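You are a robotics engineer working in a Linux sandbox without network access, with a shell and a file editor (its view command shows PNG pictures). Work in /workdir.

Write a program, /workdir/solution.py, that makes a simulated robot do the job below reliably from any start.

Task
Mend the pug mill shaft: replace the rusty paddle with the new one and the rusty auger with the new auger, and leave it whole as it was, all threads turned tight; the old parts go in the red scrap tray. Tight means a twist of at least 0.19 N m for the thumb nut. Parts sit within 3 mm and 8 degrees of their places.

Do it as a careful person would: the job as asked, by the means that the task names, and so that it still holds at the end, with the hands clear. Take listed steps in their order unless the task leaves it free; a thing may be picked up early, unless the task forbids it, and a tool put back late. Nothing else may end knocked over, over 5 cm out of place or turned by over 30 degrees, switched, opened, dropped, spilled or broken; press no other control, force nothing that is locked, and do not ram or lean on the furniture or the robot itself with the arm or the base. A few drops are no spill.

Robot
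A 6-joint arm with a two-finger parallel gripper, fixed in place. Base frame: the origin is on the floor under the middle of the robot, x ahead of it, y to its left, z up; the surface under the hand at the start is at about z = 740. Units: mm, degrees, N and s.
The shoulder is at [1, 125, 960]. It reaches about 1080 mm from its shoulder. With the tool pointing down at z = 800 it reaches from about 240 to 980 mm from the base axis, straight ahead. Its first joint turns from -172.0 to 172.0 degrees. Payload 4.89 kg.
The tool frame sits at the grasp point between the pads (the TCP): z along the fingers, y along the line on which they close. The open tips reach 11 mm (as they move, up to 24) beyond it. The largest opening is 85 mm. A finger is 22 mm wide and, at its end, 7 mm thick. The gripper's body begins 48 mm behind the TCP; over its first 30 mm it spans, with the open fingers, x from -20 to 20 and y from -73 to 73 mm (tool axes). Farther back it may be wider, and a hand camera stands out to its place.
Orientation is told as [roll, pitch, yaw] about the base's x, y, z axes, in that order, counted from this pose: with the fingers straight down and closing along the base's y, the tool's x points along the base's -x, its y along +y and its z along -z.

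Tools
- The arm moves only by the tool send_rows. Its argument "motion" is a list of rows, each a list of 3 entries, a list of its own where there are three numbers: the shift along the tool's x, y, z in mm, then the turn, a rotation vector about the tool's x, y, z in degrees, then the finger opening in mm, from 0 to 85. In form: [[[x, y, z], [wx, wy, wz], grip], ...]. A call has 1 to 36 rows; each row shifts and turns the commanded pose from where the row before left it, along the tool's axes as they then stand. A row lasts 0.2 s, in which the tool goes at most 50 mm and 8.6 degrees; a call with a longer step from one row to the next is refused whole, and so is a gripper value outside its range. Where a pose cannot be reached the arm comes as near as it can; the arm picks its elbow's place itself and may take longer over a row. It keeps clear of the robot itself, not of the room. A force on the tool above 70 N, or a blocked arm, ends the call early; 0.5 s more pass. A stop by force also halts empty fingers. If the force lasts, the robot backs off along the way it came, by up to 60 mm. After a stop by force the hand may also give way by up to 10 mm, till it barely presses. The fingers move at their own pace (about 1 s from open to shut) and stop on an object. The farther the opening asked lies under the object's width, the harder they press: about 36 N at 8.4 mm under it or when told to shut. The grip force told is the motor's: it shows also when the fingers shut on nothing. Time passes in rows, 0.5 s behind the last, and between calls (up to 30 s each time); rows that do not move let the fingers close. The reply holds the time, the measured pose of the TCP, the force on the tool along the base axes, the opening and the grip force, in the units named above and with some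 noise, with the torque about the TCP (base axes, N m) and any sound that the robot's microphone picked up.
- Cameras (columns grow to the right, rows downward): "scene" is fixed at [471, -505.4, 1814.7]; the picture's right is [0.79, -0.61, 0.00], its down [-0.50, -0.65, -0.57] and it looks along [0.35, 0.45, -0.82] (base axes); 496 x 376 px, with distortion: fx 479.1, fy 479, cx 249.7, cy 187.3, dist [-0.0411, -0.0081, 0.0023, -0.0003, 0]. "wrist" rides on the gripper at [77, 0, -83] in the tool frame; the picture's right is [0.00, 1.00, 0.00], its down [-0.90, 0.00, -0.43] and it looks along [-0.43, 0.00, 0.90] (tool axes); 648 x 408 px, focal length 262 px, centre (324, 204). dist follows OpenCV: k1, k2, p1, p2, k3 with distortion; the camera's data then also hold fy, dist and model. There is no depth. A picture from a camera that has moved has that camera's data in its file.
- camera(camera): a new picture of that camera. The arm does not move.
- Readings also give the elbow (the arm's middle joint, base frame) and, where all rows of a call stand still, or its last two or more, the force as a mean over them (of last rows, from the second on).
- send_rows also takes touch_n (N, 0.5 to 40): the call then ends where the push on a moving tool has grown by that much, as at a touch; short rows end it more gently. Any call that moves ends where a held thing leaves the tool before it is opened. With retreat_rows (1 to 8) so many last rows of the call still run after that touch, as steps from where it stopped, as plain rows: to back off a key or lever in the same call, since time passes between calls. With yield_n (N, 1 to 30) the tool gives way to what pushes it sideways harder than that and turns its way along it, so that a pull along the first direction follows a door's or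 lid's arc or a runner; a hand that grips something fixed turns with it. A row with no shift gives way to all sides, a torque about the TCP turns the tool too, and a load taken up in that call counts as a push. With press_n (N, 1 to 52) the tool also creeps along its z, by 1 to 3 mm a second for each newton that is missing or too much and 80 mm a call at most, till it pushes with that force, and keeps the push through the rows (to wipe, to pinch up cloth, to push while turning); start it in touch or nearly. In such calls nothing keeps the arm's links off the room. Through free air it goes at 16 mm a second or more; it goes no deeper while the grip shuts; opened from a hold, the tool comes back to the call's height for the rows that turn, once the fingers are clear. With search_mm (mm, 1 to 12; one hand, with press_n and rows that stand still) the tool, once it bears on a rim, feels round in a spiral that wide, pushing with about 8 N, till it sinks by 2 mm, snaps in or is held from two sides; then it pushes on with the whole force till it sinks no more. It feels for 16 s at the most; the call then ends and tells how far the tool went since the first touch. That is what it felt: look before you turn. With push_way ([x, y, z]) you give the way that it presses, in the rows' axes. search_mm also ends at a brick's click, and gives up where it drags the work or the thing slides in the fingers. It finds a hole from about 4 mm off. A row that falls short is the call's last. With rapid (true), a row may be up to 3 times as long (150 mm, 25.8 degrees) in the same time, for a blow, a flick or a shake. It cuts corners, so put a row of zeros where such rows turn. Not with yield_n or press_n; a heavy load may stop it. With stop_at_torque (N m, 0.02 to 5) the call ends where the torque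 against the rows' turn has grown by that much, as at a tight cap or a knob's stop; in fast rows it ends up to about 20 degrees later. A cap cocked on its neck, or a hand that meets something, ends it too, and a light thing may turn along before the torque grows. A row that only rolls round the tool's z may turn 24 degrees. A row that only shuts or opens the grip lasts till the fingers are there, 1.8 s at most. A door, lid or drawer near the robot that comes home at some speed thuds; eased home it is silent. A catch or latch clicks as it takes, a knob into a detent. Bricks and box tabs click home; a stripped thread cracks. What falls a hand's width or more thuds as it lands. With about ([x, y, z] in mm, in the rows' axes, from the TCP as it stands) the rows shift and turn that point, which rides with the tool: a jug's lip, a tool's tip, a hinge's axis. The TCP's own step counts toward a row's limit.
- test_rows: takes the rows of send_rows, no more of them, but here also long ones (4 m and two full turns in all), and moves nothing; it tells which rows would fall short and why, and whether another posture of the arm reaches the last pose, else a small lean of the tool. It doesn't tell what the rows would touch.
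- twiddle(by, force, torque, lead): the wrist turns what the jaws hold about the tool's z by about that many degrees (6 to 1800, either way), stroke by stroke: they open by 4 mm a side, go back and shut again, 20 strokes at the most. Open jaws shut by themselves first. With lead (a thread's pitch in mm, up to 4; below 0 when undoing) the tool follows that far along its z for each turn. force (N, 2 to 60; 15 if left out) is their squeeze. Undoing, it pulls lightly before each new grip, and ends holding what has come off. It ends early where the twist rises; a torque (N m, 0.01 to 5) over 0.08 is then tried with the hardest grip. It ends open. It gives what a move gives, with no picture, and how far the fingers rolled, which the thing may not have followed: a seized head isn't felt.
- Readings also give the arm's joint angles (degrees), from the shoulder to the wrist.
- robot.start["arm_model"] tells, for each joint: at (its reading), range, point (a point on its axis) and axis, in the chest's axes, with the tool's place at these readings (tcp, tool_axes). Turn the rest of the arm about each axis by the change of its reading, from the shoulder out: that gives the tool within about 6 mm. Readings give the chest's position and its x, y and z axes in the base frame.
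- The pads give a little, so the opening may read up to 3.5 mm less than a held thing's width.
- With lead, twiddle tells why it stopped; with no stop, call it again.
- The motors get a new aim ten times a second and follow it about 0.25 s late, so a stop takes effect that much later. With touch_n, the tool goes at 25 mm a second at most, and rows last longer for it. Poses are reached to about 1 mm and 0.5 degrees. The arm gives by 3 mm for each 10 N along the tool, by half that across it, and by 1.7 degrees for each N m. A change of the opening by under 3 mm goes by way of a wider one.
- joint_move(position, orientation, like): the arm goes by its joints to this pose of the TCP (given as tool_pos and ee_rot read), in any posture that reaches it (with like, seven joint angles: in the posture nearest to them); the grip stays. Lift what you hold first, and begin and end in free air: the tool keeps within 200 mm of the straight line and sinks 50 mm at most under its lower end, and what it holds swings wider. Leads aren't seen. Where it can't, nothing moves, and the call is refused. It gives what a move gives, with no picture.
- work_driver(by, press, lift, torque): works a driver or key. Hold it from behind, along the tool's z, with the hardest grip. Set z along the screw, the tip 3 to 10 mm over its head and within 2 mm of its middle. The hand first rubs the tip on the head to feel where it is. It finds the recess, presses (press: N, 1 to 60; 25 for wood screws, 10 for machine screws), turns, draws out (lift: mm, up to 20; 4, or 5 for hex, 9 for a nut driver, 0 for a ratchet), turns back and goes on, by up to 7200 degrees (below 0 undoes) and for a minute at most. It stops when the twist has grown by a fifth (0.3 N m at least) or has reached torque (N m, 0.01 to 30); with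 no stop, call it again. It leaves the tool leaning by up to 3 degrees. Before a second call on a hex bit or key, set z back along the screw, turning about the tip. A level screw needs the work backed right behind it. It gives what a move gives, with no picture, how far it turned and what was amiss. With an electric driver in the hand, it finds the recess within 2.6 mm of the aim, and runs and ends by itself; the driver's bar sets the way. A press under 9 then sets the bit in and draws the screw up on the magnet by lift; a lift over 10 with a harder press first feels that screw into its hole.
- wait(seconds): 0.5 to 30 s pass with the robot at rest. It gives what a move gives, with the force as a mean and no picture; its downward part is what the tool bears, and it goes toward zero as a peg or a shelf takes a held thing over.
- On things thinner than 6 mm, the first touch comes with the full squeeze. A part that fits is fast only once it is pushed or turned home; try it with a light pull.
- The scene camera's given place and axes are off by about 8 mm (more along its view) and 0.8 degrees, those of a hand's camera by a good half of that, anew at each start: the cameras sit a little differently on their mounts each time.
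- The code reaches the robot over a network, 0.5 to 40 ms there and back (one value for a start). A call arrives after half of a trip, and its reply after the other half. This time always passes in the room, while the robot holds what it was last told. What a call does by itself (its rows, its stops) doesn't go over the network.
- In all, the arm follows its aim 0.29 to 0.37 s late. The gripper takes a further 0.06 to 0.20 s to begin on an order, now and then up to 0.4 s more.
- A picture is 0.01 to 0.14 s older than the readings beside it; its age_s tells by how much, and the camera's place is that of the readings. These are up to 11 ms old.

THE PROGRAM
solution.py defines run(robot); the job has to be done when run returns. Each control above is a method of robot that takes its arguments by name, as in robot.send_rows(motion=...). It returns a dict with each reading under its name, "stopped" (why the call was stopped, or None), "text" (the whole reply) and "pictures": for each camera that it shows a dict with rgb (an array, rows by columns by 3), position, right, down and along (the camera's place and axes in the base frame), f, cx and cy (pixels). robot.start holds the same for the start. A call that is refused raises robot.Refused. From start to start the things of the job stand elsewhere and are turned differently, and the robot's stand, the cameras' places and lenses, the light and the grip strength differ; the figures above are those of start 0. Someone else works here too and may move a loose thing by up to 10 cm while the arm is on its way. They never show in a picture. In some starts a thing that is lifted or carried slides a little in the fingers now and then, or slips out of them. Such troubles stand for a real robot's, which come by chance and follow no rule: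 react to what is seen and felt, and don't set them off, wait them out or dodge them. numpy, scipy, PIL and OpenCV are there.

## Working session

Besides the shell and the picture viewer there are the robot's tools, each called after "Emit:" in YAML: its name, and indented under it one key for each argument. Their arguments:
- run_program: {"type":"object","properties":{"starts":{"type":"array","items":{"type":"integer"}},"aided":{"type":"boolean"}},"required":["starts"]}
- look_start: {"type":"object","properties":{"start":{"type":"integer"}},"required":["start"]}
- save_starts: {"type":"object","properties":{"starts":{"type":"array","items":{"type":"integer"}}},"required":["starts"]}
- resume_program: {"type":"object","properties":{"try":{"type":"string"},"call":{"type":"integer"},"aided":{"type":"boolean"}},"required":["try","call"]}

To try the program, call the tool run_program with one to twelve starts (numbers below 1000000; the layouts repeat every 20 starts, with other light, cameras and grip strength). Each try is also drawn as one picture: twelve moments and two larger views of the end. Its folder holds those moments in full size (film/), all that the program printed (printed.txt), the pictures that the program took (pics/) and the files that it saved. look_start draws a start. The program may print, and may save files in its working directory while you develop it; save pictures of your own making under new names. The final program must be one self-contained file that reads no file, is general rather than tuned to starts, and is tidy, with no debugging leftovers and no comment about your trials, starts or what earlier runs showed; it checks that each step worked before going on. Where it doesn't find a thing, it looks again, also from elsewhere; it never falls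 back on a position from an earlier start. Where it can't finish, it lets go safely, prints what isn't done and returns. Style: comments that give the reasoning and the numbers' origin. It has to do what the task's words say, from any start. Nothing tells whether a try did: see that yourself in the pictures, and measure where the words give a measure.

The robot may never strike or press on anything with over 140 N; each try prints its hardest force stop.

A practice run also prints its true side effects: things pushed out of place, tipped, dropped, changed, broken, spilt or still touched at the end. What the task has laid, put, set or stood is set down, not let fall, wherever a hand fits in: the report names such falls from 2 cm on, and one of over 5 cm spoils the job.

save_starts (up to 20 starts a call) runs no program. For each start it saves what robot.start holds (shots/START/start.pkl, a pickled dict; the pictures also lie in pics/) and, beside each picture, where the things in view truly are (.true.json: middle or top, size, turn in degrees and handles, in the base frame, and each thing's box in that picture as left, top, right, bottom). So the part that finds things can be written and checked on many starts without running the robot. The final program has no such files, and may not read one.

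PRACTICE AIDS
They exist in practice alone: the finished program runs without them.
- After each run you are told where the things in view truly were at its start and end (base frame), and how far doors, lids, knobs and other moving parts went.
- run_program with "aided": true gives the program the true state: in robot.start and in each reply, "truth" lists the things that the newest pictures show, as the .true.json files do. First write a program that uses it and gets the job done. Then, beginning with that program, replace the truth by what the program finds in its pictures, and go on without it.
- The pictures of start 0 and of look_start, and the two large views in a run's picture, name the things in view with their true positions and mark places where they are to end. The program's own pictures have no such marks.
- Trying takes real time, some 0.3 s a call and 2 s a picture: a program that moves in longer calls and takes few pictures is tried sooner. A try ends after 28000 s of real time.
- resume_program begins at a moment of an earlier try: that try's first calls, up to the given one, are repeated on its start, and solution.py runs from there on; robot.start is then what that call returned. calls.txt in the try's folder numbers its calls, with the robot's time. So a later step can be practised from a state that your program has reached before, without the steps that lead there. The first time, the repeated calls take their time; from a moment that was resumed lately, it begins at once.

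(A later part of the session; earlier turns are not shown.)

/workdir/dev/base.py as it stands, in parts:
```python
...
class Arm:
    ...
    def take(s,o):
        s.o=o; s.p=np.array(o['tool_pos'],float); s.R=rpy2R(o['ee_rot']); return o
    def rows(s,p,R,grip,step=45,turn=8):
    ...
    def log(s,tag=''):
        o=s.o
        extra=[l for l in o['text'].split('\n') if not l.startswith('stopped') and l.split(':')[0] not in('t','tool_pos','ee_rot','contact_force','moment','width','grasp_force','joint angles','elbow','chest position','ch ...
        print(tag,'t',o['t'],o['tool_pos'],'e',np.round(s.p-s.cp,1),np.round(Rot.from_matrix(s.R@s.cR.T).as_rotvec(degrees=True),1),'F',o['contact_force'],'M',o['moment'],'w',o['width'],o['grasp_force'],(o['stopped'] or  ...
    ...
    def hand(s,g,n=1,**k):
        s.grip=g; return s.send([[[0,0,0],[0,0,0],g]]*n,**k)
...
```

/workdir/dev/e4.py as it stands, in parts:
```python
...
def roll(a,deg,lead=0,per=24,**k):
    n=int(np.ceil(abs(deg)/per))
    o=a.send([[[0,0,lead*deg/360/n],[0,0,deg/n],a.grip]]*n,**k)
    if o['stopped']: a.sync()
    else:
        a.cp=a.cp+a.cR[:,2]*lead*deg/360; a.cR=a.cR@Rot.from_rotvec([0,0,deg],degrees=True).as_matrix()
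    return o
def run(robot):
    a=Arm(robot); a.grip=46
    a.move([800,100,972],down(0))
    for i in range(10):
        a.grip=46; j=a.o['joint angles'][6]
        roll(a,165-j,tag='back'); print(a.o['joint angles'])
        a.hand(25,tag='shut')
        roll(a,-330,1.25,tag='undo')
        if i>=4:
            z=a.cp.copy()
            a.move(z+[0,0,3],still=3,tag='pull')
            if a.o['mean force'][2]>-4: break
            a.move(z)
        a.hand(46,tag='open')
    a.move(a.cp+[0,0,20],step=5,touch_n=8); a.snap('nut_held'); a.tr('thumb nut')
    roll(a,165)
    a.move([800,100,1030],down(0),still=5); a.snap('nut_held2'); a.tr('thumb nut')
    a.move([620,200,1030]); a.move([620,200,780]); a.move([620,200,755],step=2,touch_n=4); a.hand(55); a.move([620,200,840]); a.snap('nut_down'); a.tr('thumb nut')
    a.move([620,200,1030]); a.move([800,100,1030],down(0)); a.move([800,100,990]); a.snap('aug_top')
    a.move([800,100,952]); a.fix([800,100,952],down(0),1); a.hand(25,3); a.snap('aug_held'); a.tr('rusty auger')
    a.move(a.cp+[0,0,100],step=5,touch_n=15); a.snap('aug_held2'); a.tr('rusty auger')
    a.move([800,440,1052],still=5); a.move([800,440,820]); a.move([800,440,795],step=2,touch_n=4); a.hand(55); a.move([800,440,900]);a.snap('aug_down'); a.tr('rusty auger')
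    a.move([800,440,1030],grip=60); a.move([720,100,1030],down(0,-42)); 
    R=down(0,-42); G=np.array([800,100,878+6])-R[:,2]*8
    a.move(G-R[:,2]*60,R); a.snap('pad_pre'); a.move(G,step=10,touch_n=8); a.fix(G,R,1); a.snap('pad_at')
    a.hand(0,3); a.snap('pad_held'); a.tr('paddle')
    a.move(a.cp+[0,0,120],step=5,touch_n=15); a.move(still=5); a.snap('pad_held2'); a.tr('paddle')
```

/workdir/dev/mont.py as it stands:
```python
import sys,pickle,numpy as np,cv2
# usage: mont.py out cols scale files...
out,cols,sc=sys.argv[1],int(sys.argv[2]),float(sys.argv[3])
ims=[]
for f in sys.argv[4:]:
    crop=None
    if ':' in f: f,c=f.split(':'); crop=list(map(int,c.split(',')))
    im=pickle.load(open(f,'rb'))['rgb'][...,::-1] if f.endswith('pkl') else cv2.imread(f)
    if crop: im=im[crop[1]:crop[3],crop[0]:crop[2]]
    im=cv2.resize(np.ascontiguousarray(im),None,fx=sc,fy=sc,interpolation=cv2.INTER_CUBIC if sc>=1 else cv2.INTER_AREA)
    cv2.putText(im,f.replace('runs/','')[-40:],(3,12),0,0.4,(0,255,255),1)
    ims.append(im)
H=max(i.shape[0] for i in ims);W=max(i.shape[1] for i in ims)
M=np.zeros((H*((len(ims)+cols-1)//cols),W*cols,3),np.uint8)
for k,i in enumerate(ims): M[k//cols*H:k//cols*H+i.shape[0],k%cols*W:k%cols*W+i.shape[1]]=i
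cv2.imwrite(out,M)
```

View /workdir/pics/v.png

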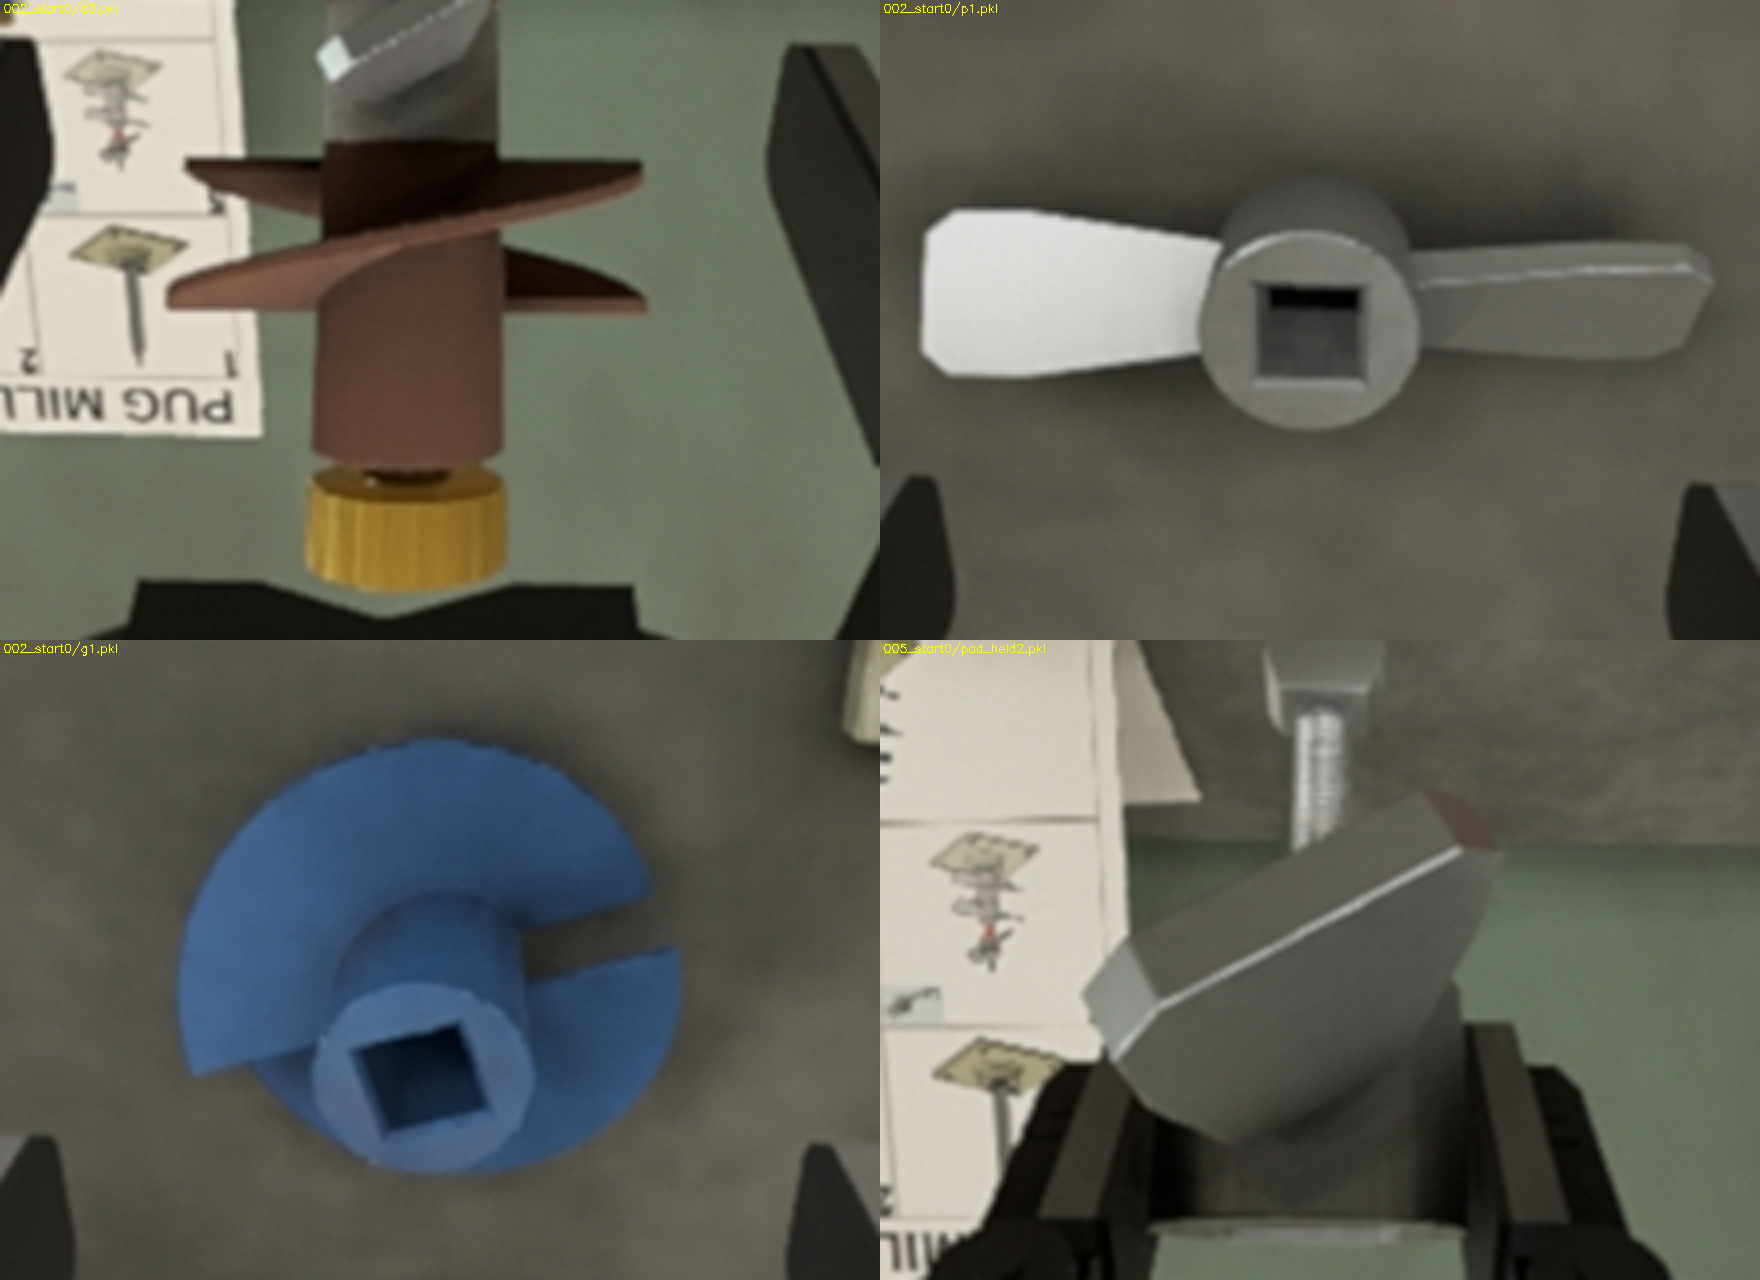

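```bash
cd /workdir; mkdir -p src; cat > src/a_geom.py <<'E'
import itertools

import cv2
import numpy as np
from scipy import ndimage
from scipy.spatial.transform import Rotation

# ---------------------------------------------------------------------------------------------
# Poses: 4 x 4 matrices, mm and degrees
# ---------------------------------------------------------------------------------------------

UP = np.array([0.0, 0.0, 1.0])
TOOL_DOWN = np.diag([-1.0, 1.0, -1.0])  # the tool's axes at roll = pitch = yaw = 0


def rot(vector):
    return Rotation.from_rotvec(np.array(vector, float), degrees=True).as_matrix()


def rotvec(matrix):
    return Rotation.from_matrix(matrix[:3, :3]).as_rotvec(degrees=True)


def pose(place=(0, 0, 0), axes=None):
    result = np.eye(4)
    result[:3, 3] = place
    if axes is not None:
        result[:3, :3] = axes
    return result


def upright(place, yaw):
    return pose(place, rot([0, 0, yaw]))


def inv(frame):
    return pose(-frame[:3, :3].T @ frame[:3, 3], frame[:3, :3].T)


def apply(frame, points):
    return np.asarray(points, float) @ frame[:3, :3].T + frame[:3, 3]


def shifted(frame, by):
    return pose(frame[:3, 3] + by, frame[:3, :3])


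def apart(a, b):
    """Distance and angle between two poses."""
    return np.linalg.norm(a[:3, 3] - b[:3, 3]), np.linalg.norm(rotvec(inv(a) @ b))


def wrap(angle, period=360.0):
    return (angle + period / 2) % period - period / 2


def bearing(vector):
    return np.degrees(np.arctan2(vector[1], vector[0]))


def heading(angle):
    return np.array([np.cos(np.radians(angle)), np.sin(np.radians(angle)), 0.0])


def yaw_of(frame):
    return bearing(frame[:2, 0])


def tilt_of(frame):
    return np.degrees(np.arccos(np.clip(frame[2, 2], -1, 1)))


def tool_axes(yaw, lean):
    """Fingers down, then swung by `lean` towards the heading `yaw`; the camera goes under."""
    return rot([0, 0, yaw]) @ rot([0, -lean, 0]) @ TOOL_DOWN


# ---------------------------------------------------------------------------------------------
# Shapes, measured on close pictures. Each has its origin in the middle of its foot, z up.
# ---------------------------------------------------------------------------------------------

class Mesh:
    """Closed solids, each given as a row of outlines with equally many corners."""

    def __init__(self, *solids):
        corners, faces = [], []
        for rings in solids:
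            rings = np.array(rings, float)
            count, n = rings.shape[:2]
            looped = np.allclose(rings[0], rings[-1])
            index = np.arange(count * n).reshape(count, n)
            if looped:
                index[-1] = index[0]
            a, b = index[:-1], index[1:]
            c, d = np.roll(a, -1, 1), np.roll(b, -1, 1)
            new = [np.stack(t, -1).reshape(-1, 3) for t in ((a, c, d), (a, d, b))]
            if not looped:
                for ring in (index[0, ::-1], index[-1]):
                    new.append([(ring[0], ring[k], ring[k + 1]) for k in range(1, n - 1)])
            new, points = np.vstack(new), rings.reshape(-1, 3)
            if np.linalg.det(points[new]).sum() < 0:  # a negative volume: wound inside out
                new = new[:, ::-1]
            faces.append(new + sum(map(len, corners)))
            corners.append(points)
        self.corners, self.faces = np.vstack(corners), np.vstack(faces)
        self.triangles = t = self.corners[self.faces]
        normals = np.cross(t[:, 1] - t[:, 0], t[:, 2] - t[:, 0])
        self.normals = normals / np.linalg.norm(normals, axis=1, keepdims=True)
        sides = {}
        for k, face in enumerate(self.faces.tolist()):
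            for edge in zip(face, face[1:] + face[:1]):
                sides.setdefault(tuple(sorted(edge)), []).append(k)
        edges, sides = np.array(list(sides)), np.array(list(sides.values()))
        bend = (self.normals[sides[:, 0]] * self.normals[sides[:, 1]]).sum(1)
        real = bend < 0.9999
        self.edges, self.sides, self.sharp = edges[real], sides[real], bend[real] < 0.75
        self.clouds = {}

    def outline(self, eye):
        """The edges that show from `eye`, unless hidden: silhouettes and creases."""
        front = ((eye - self.triangles[:, 0]) * self.normals).sum(1)[self.sides] > 0
        return self.edges[(front[:, 0] != front[:, 1]) | (self.sharp & front[:, 0])]

    def hides(self, eye, points, slack=1.5):
        """Which points lie over `slack` mm behind a face, as seen from `eye`."""
        t = self.triangles - eye
        depth = (t[:, 0] * self.normals).sum(1)
        front = depth < 0
        rays = points - eye
        rays = rays * (1 - slack / np.linalg.norm(rays, axis=1, keepdims=True))
        hit = rays @ self.normals[front].T < depth[front]
        for k in range(3):
            hit &= rays @ np.cross(t[front, k], t[front, (k + 1) % 3]).T <= 0
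        return hit.any(1)

    def cloud(self, step):
        """Points all over the surface, about `step` apart."""
        if step not in self.clouds:
            points = []
            for a, b, c in self.triangles:
                n = int(1.5 * max(np.linalg.norm(b - a), np.linalg.norm(c - a)) / step) + 1
                i, j = np.triu_indices(n + 1)
                points.append(a + np.outer(i, b - a) / n + np.outer(n - j, c - a) / n)
            points = np.vstack([self.corners] + points)
            self.clouds[step] = points[np.unique(np.round(points / step), axis=0, return_index=True)[1]]
        return self.clouds[step]


def circle(radius, z, n=32):
    a = np.arange(n) * 2 * np.pi / n
    return np.stack([radius * np.cos(a), radius * np.sin(a), np.full(n, z)], 1)


def square(half, z, n=32):
    ring = circle(1.0, z, n)
    ring[:, :2] *= half / np.abs(ring[:, :2]).max(1, keepdims=True)
    return ring


def oblong(half_x, half_y, z):
    return np.array([[half_x, half_y, z], [-half_x, half_y, z], [-half_x, -half_y, z], [half_x, -half_y, z]])


def box(low, high):
    middle, half = (np.add(high, low)) / 2, np.subtract(high, low) / 2
    return [oblong(half[0], half[1], side * half[2]) + middle for side in (-1, 1)]

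E
cat > dev/shapefit.py <<'E'
import sys,pickle,glob,json
exec(open('src/a_geom.py').read())
np.set_printoptions(precision=2,suppress=True,linewidth=200)
P0=dict(hr=18,bore=9,bw0=10,bw1=15,bx1=50,bx2=61,bx3=66,bw3=11,bt=3,bp=30,bz=14,
  ar=18,abore=9,fr=46,f0=5,f1=29,ft=1.2,ah=54,nr=18,n0=3,n1=17,nc=8,nz=947,nh=4,
  pw=70,pw2=70,pt=8,sw=8,s1=938,s2=944,sw2=5.5,sr=3.5,s3=966,tx=92,ty=87,tz=30,tx0=84,ty0=79,
  cx=0,cy=0,cz=0,wx=0,wy=0,wz=0,df=0)
try: P0.update(json.load(open('dev/shape.json')))
except Exception: pass
def solids(p):
    g=type('o',(),p)
    hub=lambda r,b,h:[circle(r,0),circle(r,h),square(b,h),square(b,0),circle(r,0)]
    def blade(turn):
        return [apply(pose([0,0,g.bz],rot([0,0,turn])@rot([g.bp,0,0])),[[x,w,g.bt],[x,-w,g.bt],[x,-w,-g.bt],[x,w,-g.bt]]) for x,w in((14,g.bw0),(g.bx1,g.bw1),(g.bx2,g.bw1),(g.bx3,g.bw3))]
    def flight(turn):
        return [apply(upright([0,0,g.f0+(g.f1-g.f0)*k/16],turn+180*k/16),[[17,0,-g.ft],[g.fr,0,-g.ft],[g.fr,0,g.ft],[17,0,g.ft]]) for k in range(17)]
    return dict(paddle=[hub(g.hr,g.bore,28),blade(0),blade(180)],auger=[hub(g.ar,g.abore,g.ah),flight(0),flight(180)],
      nut=[np.array([circle(g.nh,0),circle(g.nc,0),circle(g.nc,g.n0),circle(g.nr,g.n0),circle(g.nr,g.n1),circle(g.nh,g.n1),circle(g.nh,0)])],
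      plate=[[oblong(g.pw,g.pw2,0),oblong(g.pw,g.pw2,g.pt)]],
      shaft=[[oblong(g.sw,g.sw,40),oblong(g.sw,g.sw,g.s1-740),oblong(g.sw2,g.sw2,g.s2-740)],[circle(g.sr,g.s2-741,16),circle(g.sr,g.s3-740,16)]],
      tray=[[oblong(g.tx0,g.ty0,0),oblong(g.tx,g.ty,g.tz)]])
names=list(P0)
S=np.array([800,100,0])
base=[('plate',upright(S+[0,0,740],-90)),('shaft',upright(S+[0,0,740],-90)),('tray',upright([800,410,740],-90)),('paddle',upright([683,-99,740],152)),('auger',upright([915,-47,740],-73))]+[('paddle',upright(S+[0,0,780+28*k],-90+90*(k%2))) for k in range(4)]
full=base+[('auger',upright(S+[0,0,892],-90)),('nut',upright(S+[0,0,947],-90))]
views=[(f'runs/002_start0/{n}.pkl',full) for n in 'a0 a1 a2 a3 a4 p0 p1 g0 g1 c0'.split()]+[('runs/003_start0/n0.pkl',full)]+[(f'runs/004_start0/{n}.pkl',base) for n in ('sh0','sh1')]+[(f'runs/005_start0/{n}.pkl',base) for n in ('pad_pre','pad_at','pad_held','aug_down')]
extra=['px','py','pa','gx','gy','ga']
for e in extra: P0.setdefault(e,0)
names=list(P0)
def bodies(p,bl):
    bl=list(bl); bl[3]=('paddle',upright([683+p['px'],-99+p['py'],740],152+p['pa'])); bl[4]=('auger',upright([915+p['gx'],-47+p['gy'],740],-73+p['ga'])); return bl
def cam(p,pic):
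    return pose(pic['position'],Rotation.from_matrix(np.array([pic['right'],pic['down'],pic['along']]).T).as_matrix())@pose([p['cx'],p['cy'],p['cz']],rot([p['wx'],p['wy'],p['wz']]))
def proj(p,pic,X):
    c=apply(inv(cam(p,pic)),X); return c[:,:2]/np.maximum(c[:,2:],1)*(pic['f']+p['df'])+[pic['cx']-.5,pic['cy']-.5]
pics=[pickle.load(open(f,'rb')) for f,_ in views]
for pic in pics:
    pic['im']=cv2.GaussianBlur(pic['rgb'].astype(np.float32),(0,0),0.6)
    dark=cv2.morphologyEx((pic['rgb'].max(2)<42).astype(np.uint8),cv2.MORPH_OPEN,np.ones((7,7))); dark[:230]=0
    pic['bad']=cv2.dilate(dark,np.ones((19,19)))>0
def samples(p,pic,bl):
    M={k:Mesh(*v) for k,v in solids(p).items()}
    eye=cam(p,pic)[:3,3]; out=[]; bl=bodies(p,bl)
    for k,T in bl:
        m=M[k];E=m.outline(apply(inv(T),eye)); W=apply(T,m.corners); uv=proj(p,pic,W)
        L=np.linalg.norm(uv[E[:,0]]-uv[E[:,1]],axis=1); n=np.clip(np.round(L/3),0,100).astype(int); n[(L>1)&(n==0)]=1
        e=np.repeat(np.arange(len(E)),n); t=np.concatenate([(np.arange(q)+.5)/max(q,1) for q in n])[:,None]
        i,j=E[e].T; X=W[i]*(1-t)+W[j]*t; u=proj(p,pic,X)
        ok=(u[:,0]>4)&(u[:,0]<643)&(u[:,1]>4)&(u[:,1]<403)
        ok[ok]&=~pic['bad'][u[ok,1].astype(int),u[ok,0].astype(int)]
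        for k2,T2 in bl: ok[ok]&=~M[k2].hides(apply(inv(T2),eye),apply(inv(T2),X[ok]))
        d=uv[j]-uv[i]; d/=np.linalg.norm(d,axis=1,keepdims=True)+1e-9
        out.append((i[ok],j[ok],t[ok],np.c_[-d[ok,1],d[ok,0]]))
    return out
def uvs(p,sm):
    C={k:np.vstack([np.reshape(s,(-1,3)) for s in v]) for k,v in solids(p).items()}
    return [proj(p,pic,np.vstack([apply(T,C[k][i]*(1-t)+C[k][j]*t) for (k,T),(i,j,t,n) in zip(bodies(p,bl),s)])) for pic,(_,bl),s in zip(pics,views,sm)]
p=dict(P0)
for sg in map(float,sys.argv[1:]):
    sm=[samples(p,pic,bl) for pic,(_,bl) in zip(pics,views)]
    N=[np.vstack([q[3] for q in s]) for s in sm]; U=uvs(p,sm)
    s=np.arange(-3*sg-2,3*sg+2.01,.5)
    G=[]
    for pic,u,n in zip(pics,U,N):
        xy=(u[:,None]+n[:,None]*s[None,:,None]).astype(np.float32)
        pr=cv2.remap(pic['im'],xy[...,0],xy[...,1],cv2.INTER_CUBIC,borderMode=cv2.BORDER_REPLICATE)
        G.append(np.linalg.norm(pr[:,2:]-pr[:,:-2],axis=2))
    G=np.vstack(G); s=s[1:-1]; N=np.vstack(N);U=np.vstack(U)
    a,b,c=G[:,:-2],G[:,1:-1],G[:,2:]; pk=(b>a)&(b>=c); pos=s[1:-1]+.25*(a-c)/np.minimum(a-2*b+c,-1e-6)*pk; st=pk*b**2/(b**2+10**2)
    J=np.stack([((np.vstack(uvs({**p,k:p[k]+.02},sm))-U)*N).sum(1)/.02 for k in names],1)
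    dx=np.zeros(len(names))
    for it in range(8):
        d=J@dx; w=st*np.exp(-(pos-d[:,None])**2/2/sg**2); W=w.sum(1); tgt=(w*pos).sum(1)/(W+1e-9); W=W/(W+.3)
        dx=np.linalg.solve(J.T@(J*W[:,None])+np.eye(len(names))*3,J.T@(W*tgt))
    p={k:p[k]+v for k,v in zip(names,dx)}
    print(sg,len(U),W.mean(),np.sqrt((W*(tgt-J@dx)**2).sum()/W.sum()))
print({k:round(float(v),2) for k,v in p.items()}); json.dump(p,open('dev/shape_out.json','w'))
sm=[samples(p,pic,bl) for pic,(_,bl) in zip(pics,views)]
for k,(pic,u) in enumerate(zip(pics,uvs(p,sm))):
    im=cv2.resize(pic['rgb'][...,::-1],None,fx=2,fy=2,interpolation=cv2.INTER_CUBIC)
    for x,y in u: cv2.circle(im,(int((x*2+.5)*16),int((y*2+.5)*16)),12,(0,255,0),-1,cv2.LINE_AA,4)
    cv2.imwrite(f'pics/o{k}.png',im[60:816,350:950])
E
time python3 dev/shapefit.py 5 4 3 3 2 2 1.5 1 1 .7; python3 dev/mont.py pics/v.png 3 1 pics/o{1,3,6,8,12,14}.png
```

```text
5.0 16274 0.8019841431588566 1.2801283915406978
4.0 16547 0.7926702724109775 0.9557610596296994
3.0 16512 0.7717254371675649 0.728180089613644
3.0 16400 0.7730783533685044 0.726236688434929
2.0 16403 0.7417657100193149 0.5502489961270235
2.0 16354 0.7421513669557304 0.5501222206810429
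1.5 16345 0.7194913093180396 0.4979545397546745
1.0 16341 0.6807964023567821 0.46606626441947996
1.0 16314 0.6810988426190929 0.4646923794364686
0.7 16321 0.6323961134585041 0.44099611186423704
{'hr': 17.88, 'bore': 9.19, 'bw0': 9.12, 'bw1': 13.92, 'bx1': 47.78, 'bx2': 60.87, 'bx3': 65.82, 'bw3': 9.98, 'bt': 2.66, 'bp': 29.71, 'bz': 14.1, 'ar': 17.88, 'abore': 8.44, 'fr': 46.26, 'f0': 4.63, 'f1': 30.15, 'ft': 0.17, 'ah': 53.67, 'nr': 17.62, 'n0': -0.54, 'n1': 16.53, 'nc': 11.14, 'nz': 947.0, 'nh': 4.79, 'pw': 69.82, 'pw2': 69.96, 'pt': 8.84, 'sw': 7.9, 's1': 939.0, 's2': 945.04, 'sw2': 3.21, 'sr': 3.61, 's3': 964.27, 'tx': 94.88, 'ty': 87.92, 'tz': 29.81, 'tx0': 91.72, 'ty0': 83.85, 'cx': 3.0, 'cy': 0.18, 'cz': -4.87, 'wx': -0.09, 'wy': 0.0, 'wz': -0.62, 'df': -0.12, 'px': 0.19, 'py': 0.01, 'pa': -0.18, 'gx': 0.18, 'gy': 0.1, 'ga': 0.7}
real	0m8.422s
user	0m9.845s
sys	0m0.152s
```

View /workdir/pics/v.png

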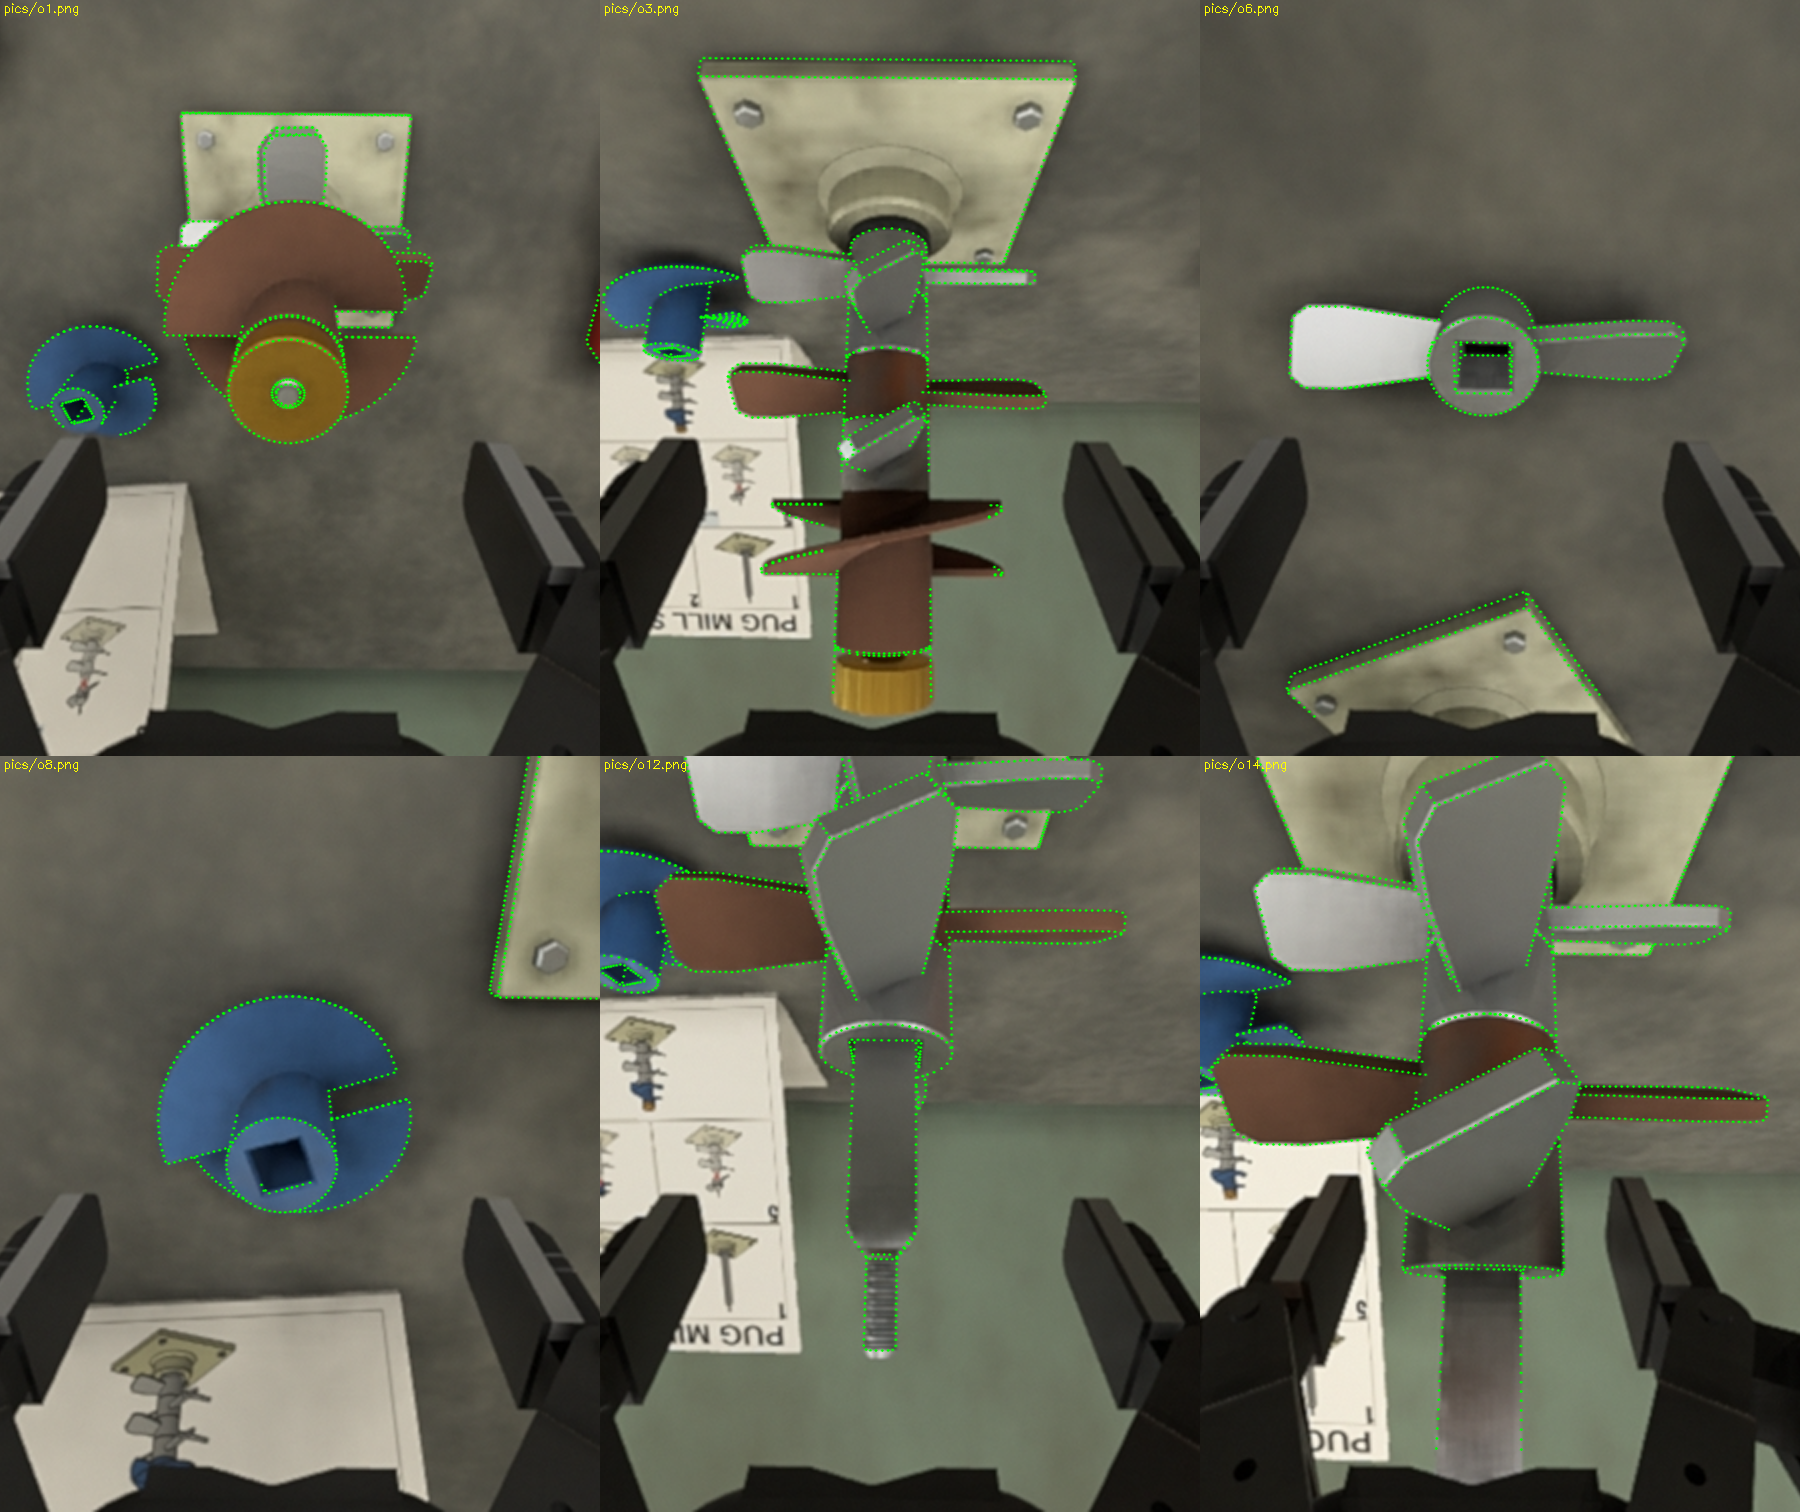

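```bash
cd /workdir; cat > src/b_shapes.py <<'E'

HUB = 18.0  # radius of the hubs and of the nut
PADDLE_HEIGHT, AUGER_HEIGHT, NUT_HEIGHT = 28.0, 54.0, 17.0
# Heights on the shaft, over the table.
FIRST_PADDLE = 40.0
PADDLES = 4
AUGER_FOOT = FIRST_PADDLE + PADDLES * PADDLE_HEIGHT
NUT_FOOT = AUGER_FOOT + AUGER_HEIGHT + 0.5
SQUARE_TOP, STUD_TOP = 198.0, 226.0
THREAD_PITCH, THREAD_RUN = 1.25, 7.5  # M8; the nut is free after six turns
TRAY_HALF, TRAY_RIM, TRAY_FLOOR = np.array([95.0, 89.0]), 30.0, 4.0


def hub(height, bore):
    radius = HUB - 0.1
    return [circle(radius, 0), circle(radius, height), square(bore, height), square(bore, 0), circle(radius, 0)]


def blade(turn):
    """A flat plate, pitched by 30 degrees; its half width at four distances from the axis."""
    frame = pose([0, 0, PADDLE_HEIGHT / 2], rot([0, 0, turn]) @ rot([30, 0, 0]))
    return [apply(frame, oblong(half, 2.65, x)[:, [2, 0, 1]])
            for x, half in ((14, 9.1), (48, 13.9), (61, 13.9), (65.8, 10))]


def flight(turn):
    """Half a turn of a screw, 3 mm thick, that rises by 24 mm."""
    section = oblong(14.5, 1.4, 0)[:, [0, 2, 1]] + [31.5, 0, 0]
    return [apply(upright([0, 0, 5 + 24 * s], turn + 180 * s), section) for s in np.linspace(0, 1, 17)]


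def turned(*profile):
    return [circle(radius, z) for radius, z in profile]


PADDLE = Mesh(hub(PADDLE_HEIGHT, 9.1), blade(0), blade(180))
AUGER = Mesh(hub(AUGER_HEIGHT, 9.1), flight(0), flight(180))
NUT = Mesh(turned((4.3, 0), (8, 0), (8, 3), (17.7, 3), (17.7, NUT_HEIGHT), (4.3, NUT_HEIGHT), (4.3, 0)))
STAND = Mesh(box([-70, -70, 0], [70, 70, 8.5]), turned((27, 8), (27, 30)), turned((19, 29), (19, FIRST_PADDLE)),
             [oblong(7.9, 7.9, 39), oblong(7.9, 7.9, SQUARE_TOP), oblong(5.6, 5.6, 204)],
             [circle(3.6, 203, 16), circle(3.6, STUD_TOP - 0.5, 16)])
TRAY = Mesh([oblong(*(TRAY_HALF - inset), z)
             for inset, z in ((4, 0), (0, TRAY_RIM), (4, TRAY_RIM), (7, TRAY_FLOOR))])
# The leaflet is a card that leans back, along y, from its front edge, with a flap as its foot.
LEAFLET = Mesh([np.array([[x, 0, 0], [x, 186, 266], [x, 188, 265], [x, 2, 0]]) for x in (-190, 190)])


def finger_tip(opening):
    """How far the tips reach beyond the TCP: they swing on 57 mm links, from 11 to 24 mm."""
    return np.sqrt(57.2 ** 2 - (opening / 2 - 5.6) ** 2) - 32.6


def hand_boxes(opening):
    """Low and high corners, in tool axes, of boxes that cover the hand. The pads come first."""
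    h, tip = opening / 2, finger_tip(opening)
    finger = np.array([[(-11, h, tip - 38), (11, h + 7.5, tip)],
                       [(-8, h + 7, tip - 45), (8, h + 14, tip - 4)],
                       [(-20, h + 1, tip - 60), (20, h + 16, tip - 39)],
                       [(-15, h + 10, tip - 72), (15, h + 32, tip - 46)],
                       [(-20, 0.55 * h, -100), (20, 60 + 0.3 * h, tip - 58)]])
    other = finger.copy()
    other[:, :, 1] = -finger[:, ::-1, 1]
    body = [[(-22, -40, -100), (22, 40, -65)],      # palm
            [(-38, -38, -190), (38, 38, -90)],      # motor and force sensor
            [(-56, -21, -119), (-30, 21, -82)],     # box on the back of the hand
            [(36, -8, -126), (72, 8, -100)],        # camera's stalk
            [(65, -22, -113), (99, 22, -92)],       # camera: it is tilted, so two boxes
            [(72, -22, -95), (92, 22, -79)]]
    return np.vstack([np.stack([finger, other], 1).reshape(-1, 2, 3), body])

E
cat > src/c_view.py <<'E'

# ---------------------------------------------------------------------------------------------
# Pictures, and shapes fitted to the edges in them
# ---------------------------------------------------------------------------------------------

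class View:
    """One picture with its camera. `eye` is the camera's pose, corrected for its mount."""

    def __init__(self, picture, tool=None, opening=None, mount=np.eye(4)):
        self.rgb = cv2.GaussianBlur(np.asarray(picture["rgb"], np.float32), (0, 0), 0.7)
        self.size = np.array(self.rgb.shape[1::-1])
        axes = np.array([picture["right"], picture["down"], picture["along"]], float).T
        self.told = pose(picture["position"], Rotation.from_matrix(axes).as_matrix())
        self.focal = np.array([picture["f"], picture.get("fy", picture["f"])])
        self.centre = np.array([picture["cx"], picture["cy"]]) - 0.5  # pixel middles
        self.dist = np.array(picture.get("dist", np.zeros(5)), float)
        self.tool, self.opening = tool, opening
        self.set_mount(mount)

    def set_mount(self, mount, margin=5):
        """Correct the camera's pose, and mark the pixels that the fingers leave free."""
        self.eye = self.told @ mount
        covered = np.zeros(self.rgb.shape[:2], np.uint8)
        if self.tool is not None:
            for low, high in hand_boxes(self.opening)[:11]:
                corners = apply(self.tool, np.vstack(box(np.maximum(low, [-99, -99, -85]), high)))
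                cv2.fillConvexPoly(covered, cv2.convexHull(self.project(corners).astype(np.int32)), 1)
        self.free = cv2.dilate(covered, np.ones((margin, margin), np.uint8)) == 0

    def project(self, points, eye=None):
        local = apply(inv(self.eye if eye is None else eye), points)
        xy = local[..., :2] / np.maximum(local[..., 2:], 1.0)
        if self.dist.any():
            r2 = np.minimum((xy ** 2).sum(-1, keepdims=True), 1.0)
            xy = xy * (1 + self.dist[0] * r2 + self.dist[1] * r2 ** 2)
        return xy * self.focal + self.centre

    def on_level(self, pixels, z):
        """Where the rays through these pixels meet the level z."""
        xy = (np.asarray(pixels, float) - self.centre) / self.focal
        r2 = (xy ** 2).sum(-1, keepdims=True)
        xy = xy / (1 + self.dist[0] * r2 + self.dist[1] * r2 ** 2)
        rays = np.concatenate([xy, np.ones_like(r2)], -1) @ self.eye[:3, :3].T
        return self.eye[:3, 3] + rays * (z - self.eye[2, 3]) / np.minimum(rays[..., 2:], -1e-3)

    def shows(self, pixels):
        inside = ((pixels > 3) & (pixels < self.size - 4)).all(-1)
        return inside & self.read(self.free, pixels)

    def read(self, image, pixels):
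        at = np.clip(np.round(pixels), 0, self.size - 1).astype(int)
        return image[at[..., 1], at[..., 0]]

    def hidden(self, points, bodies):
        result = np.zeros(len(points), bool)
        for mesh, frame in bodies:
            back = inv(frame)
            result[~result] = mesh.hides(apply(back, self.eye[:3, 3]), apply(back, points[~result]))
        return result

    def edge_points(self, mesh, frame, others=(), spacing=3.0):
        """Points on a body's visible edges, in its own axes, and the edges' normals in the picture."""
        ends = mesh.corners[mesh.outline(apply(inv(frame), self.eye[:3, 3]))]
        run = np.diff(self.project(apply(frame, ends)), axis=1)[:, 0]
        length = np.linalg.norm(run, axis=1) + 1e-6
        total = np.concatenate([[0], np.cumsum(np.minimum(length, 400))])
        along = np.interp(np.arange(spacing / 2, total[-1], spacing), total, np.arange(len(total)))
        edge, share = along.astype(int), along[:, None] % 1
        points = ends[edge, 0] * (1 - share) + ends[edge, 1] * share
        world = apply(frame, points)
        seen = self.shows(self.project(world))
        seen[seen] = ~self.hidden(world[seen], [(mesh, frame), *others])
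        return points[seen], (run / length[:, None])[edge[seen]] @ [[0, 1], [-1, 0]]

    def edges_across(self, pixels, normals, reach):
        """Offsets and weights (0 to 1) of the colour edges within `reach` along each normal."""
        steps = np.arange(-reach - 1, reach + 1.01, 0.5)
        profile = 0
        for aside in (-1, 0, 1):  # a mean along the edge tells it from grain and from crossing edges
            start = pixels + aside * normals @ [[0, 1], [-1, 0]]
            at = (start[:, None] + normals[:, None] * steps[:, None]).astype(np.float32)
            profile = profile + cv2.remap(self.rgb, at, None, cv2.INTER_CUBIC, borderMode=cv2.BORDER_REPLICATE) / 3
        slope = np.linalg.norm(profile[:, 2:] - profile[:, :-2], axis=2)
        a, b, c = slope[:, :-2], slope[:, 1:-1], slope[:, 2:]
        peak = (b > a) & (b >= c)
        offsets = steps[2:-2] + 0.25 * peak * (a - c) / np.minimum(a - 2 * b + c, -1e-6)
        # The table's mottling changes by under 2 % a pixel; half weight is given at twice that.
        contrast = b / (np.linalg.norm(profile[:, 2:-2], axis=2) + 40) / 0.04
        return offsets, peak * contrast ** 3 / (1 + contrast ** 3)


def fit_edges(views, model, start, spread, widths, others=()):
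    """Fit the numbers that `model` turns into (bodies, mount or None) to the edges in the views.

    `spread` is how far each number is expected to lie from `start`. Each point of the model is
    drawn to the edges near it; what counts as near shrinks through `widths` (pixels).
    Gives the numbers, and the share of the points that then lie on an edge."""
    start, spread = np.array(start, float), np.array(spread, float)
    values, score = start.copy(), 0.0
    for width in widths:
        bodies, mount = model(values)
        points, normals, found = [], [], []
        for view in views:
            if mount is not None:
                view.set_mount(mount, margin=int(5 + 4 * width))
            for k, (mesh, frame) in enumerate(bodies):
                own, across = view.edge_points(mesh, frame, [*bodies[:k], *bodies[k + 1:], *others])
                if len(own):
                    points.append((view, k, own))
                    normals.append(across)
                    found.append(view.edges_across(view.project(apply(frame, own)), across, 3 * width + 1))
        if sum(map(len, normals)) < 20:
            return values, 0.0
        normals = np.vstack(normals)
        offsets, weights = (np.vstack(column) for column in zip(*found))

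        def pixels(numbers):
            frames, fix = model(numbers)
            return np.vstack([v.project(apply(frames[i][1], p), None if fix is None else v.told @ fix)
                              for v, i, p in points])

        now = pixels(values)
        slopes = np.stack([((pixels(values + 0.01 * unit) - now) * normals).sum(1) / 0.01
                           for unit in np.eye(len(values))], 1)
        change = np.zeros(len(values))
        stiffness = (1 + width ** 2) * 4 / spread ** 2  # neighbouring points err alike, some four at a time
        for _ in range(6):
            near = weights * np.exp(-0.5 * ((offsets - (slopes @ change)[:, None]) / width) ** 2)
            total = near.sum(1) + 1e-9
            aim, trust = (near * offsets).sum(1) / total, total / (total + 0.3)
            change = np.linalg.solve(slopes.T @ (slopes * trust[:, None]) + np.diag(stiffness),
                                     slopes.T @ (trust * aim) + stiffness * (start - values))
        values = values + change
        score = (weights * np.exp(-0.5 * (offsets - (slopes @ change)[:, None]) ** 2)).max(1).mean()
    return values, score

E
cat > dev/t1.py <<'E'
import pickle
for f in 'a_geom b_shapes c_view'.split(): exec(open(f'src/{f}.py').read())
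np.set_printoptions(precision=1,suppress=True)
M=pose([3,.18,-4.87],rot([-.09,0,-.62]))
def V(f):
    p=pickle.load(open(f'runs/{f}.pkl','rb')); return View(p,pose(p['tool_pos'],p['tool_R']),p['width'],M)
v=V('002_start0/c0'); c=v.on_level([(177.3,183.3),(472.5,167.1)],740); print(c,np.linalg.norm(c[0]-c[1]),c.mean(0),bearing(c[0]-c[1]))
L=upright(c.mean(0),bearing(c[0]-c[1]))
print(apply(inv(L),V('002_start0/a1').on_level([(1397-972)/1.5,519/1.5],740)))
S=np.array([800,100,740])
B=[(STAND,upright(S,-90)),(TRAY,upright([800,410,740],-90)),(LEAFLET,L),(AUGER,upright([915,-47,740],-73))]+[(PADDLE,upright(S+[0,0,40+28*k],-90+90*(k%2))) for k in range(4)]
F=B+[(AUGER,upright(S+[0,0,AUGER_FOOT],-90)),(NUT,upright(S+[0,0,NUT_FOOT],-90))]
def draw(v,B,sc=1.5):
    im=v.rgb[...,::-1].copy(); im[~v.free]+=[0,0,40]
    im=cv2.resize(im,None,fx=sc,fy=sc,interpolation=cv2.INTER_CUBIC).clip(0,255).astype(np.uint8)
    for k,(m,T) in enumerate(B):
        for x,y in v.project(apply(T,v.edge_points(m,T,B[:k]+B[k+1:],4)[0])): cv2.circle(im,(int(((x+.5)*sc-.5)*16),int(((y+.5)*sc-.5)*16)),10,(0,255,0),-1,cv2.LINE_AA,4)
    return im
sc=View(pickle.load(open('shots/0/start.pkl','rb'))['pictures']['scene'])
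for k,(v,b) in enumerate([(V('002_start0/a3'),F),(V('005_start0/aug_down'),B),(V('005_start0/aug_held2'),B),(sc,F)]): cv2.imwrite(f'pics/o{k}.png',draw(v,b))
E
python3 dev/t1.py;  python3 dev/mont.py pics/v.png 2 1 pics/o{0,1,2,3}.png
```

```text
[[1055.3 -414.5  740. ]
 [1022.    13.7  740. ]] 429.53198485565247 [1038.7 -200.4  740. ] -85.55810699739163
[-210.1  191.6    0. ]
```

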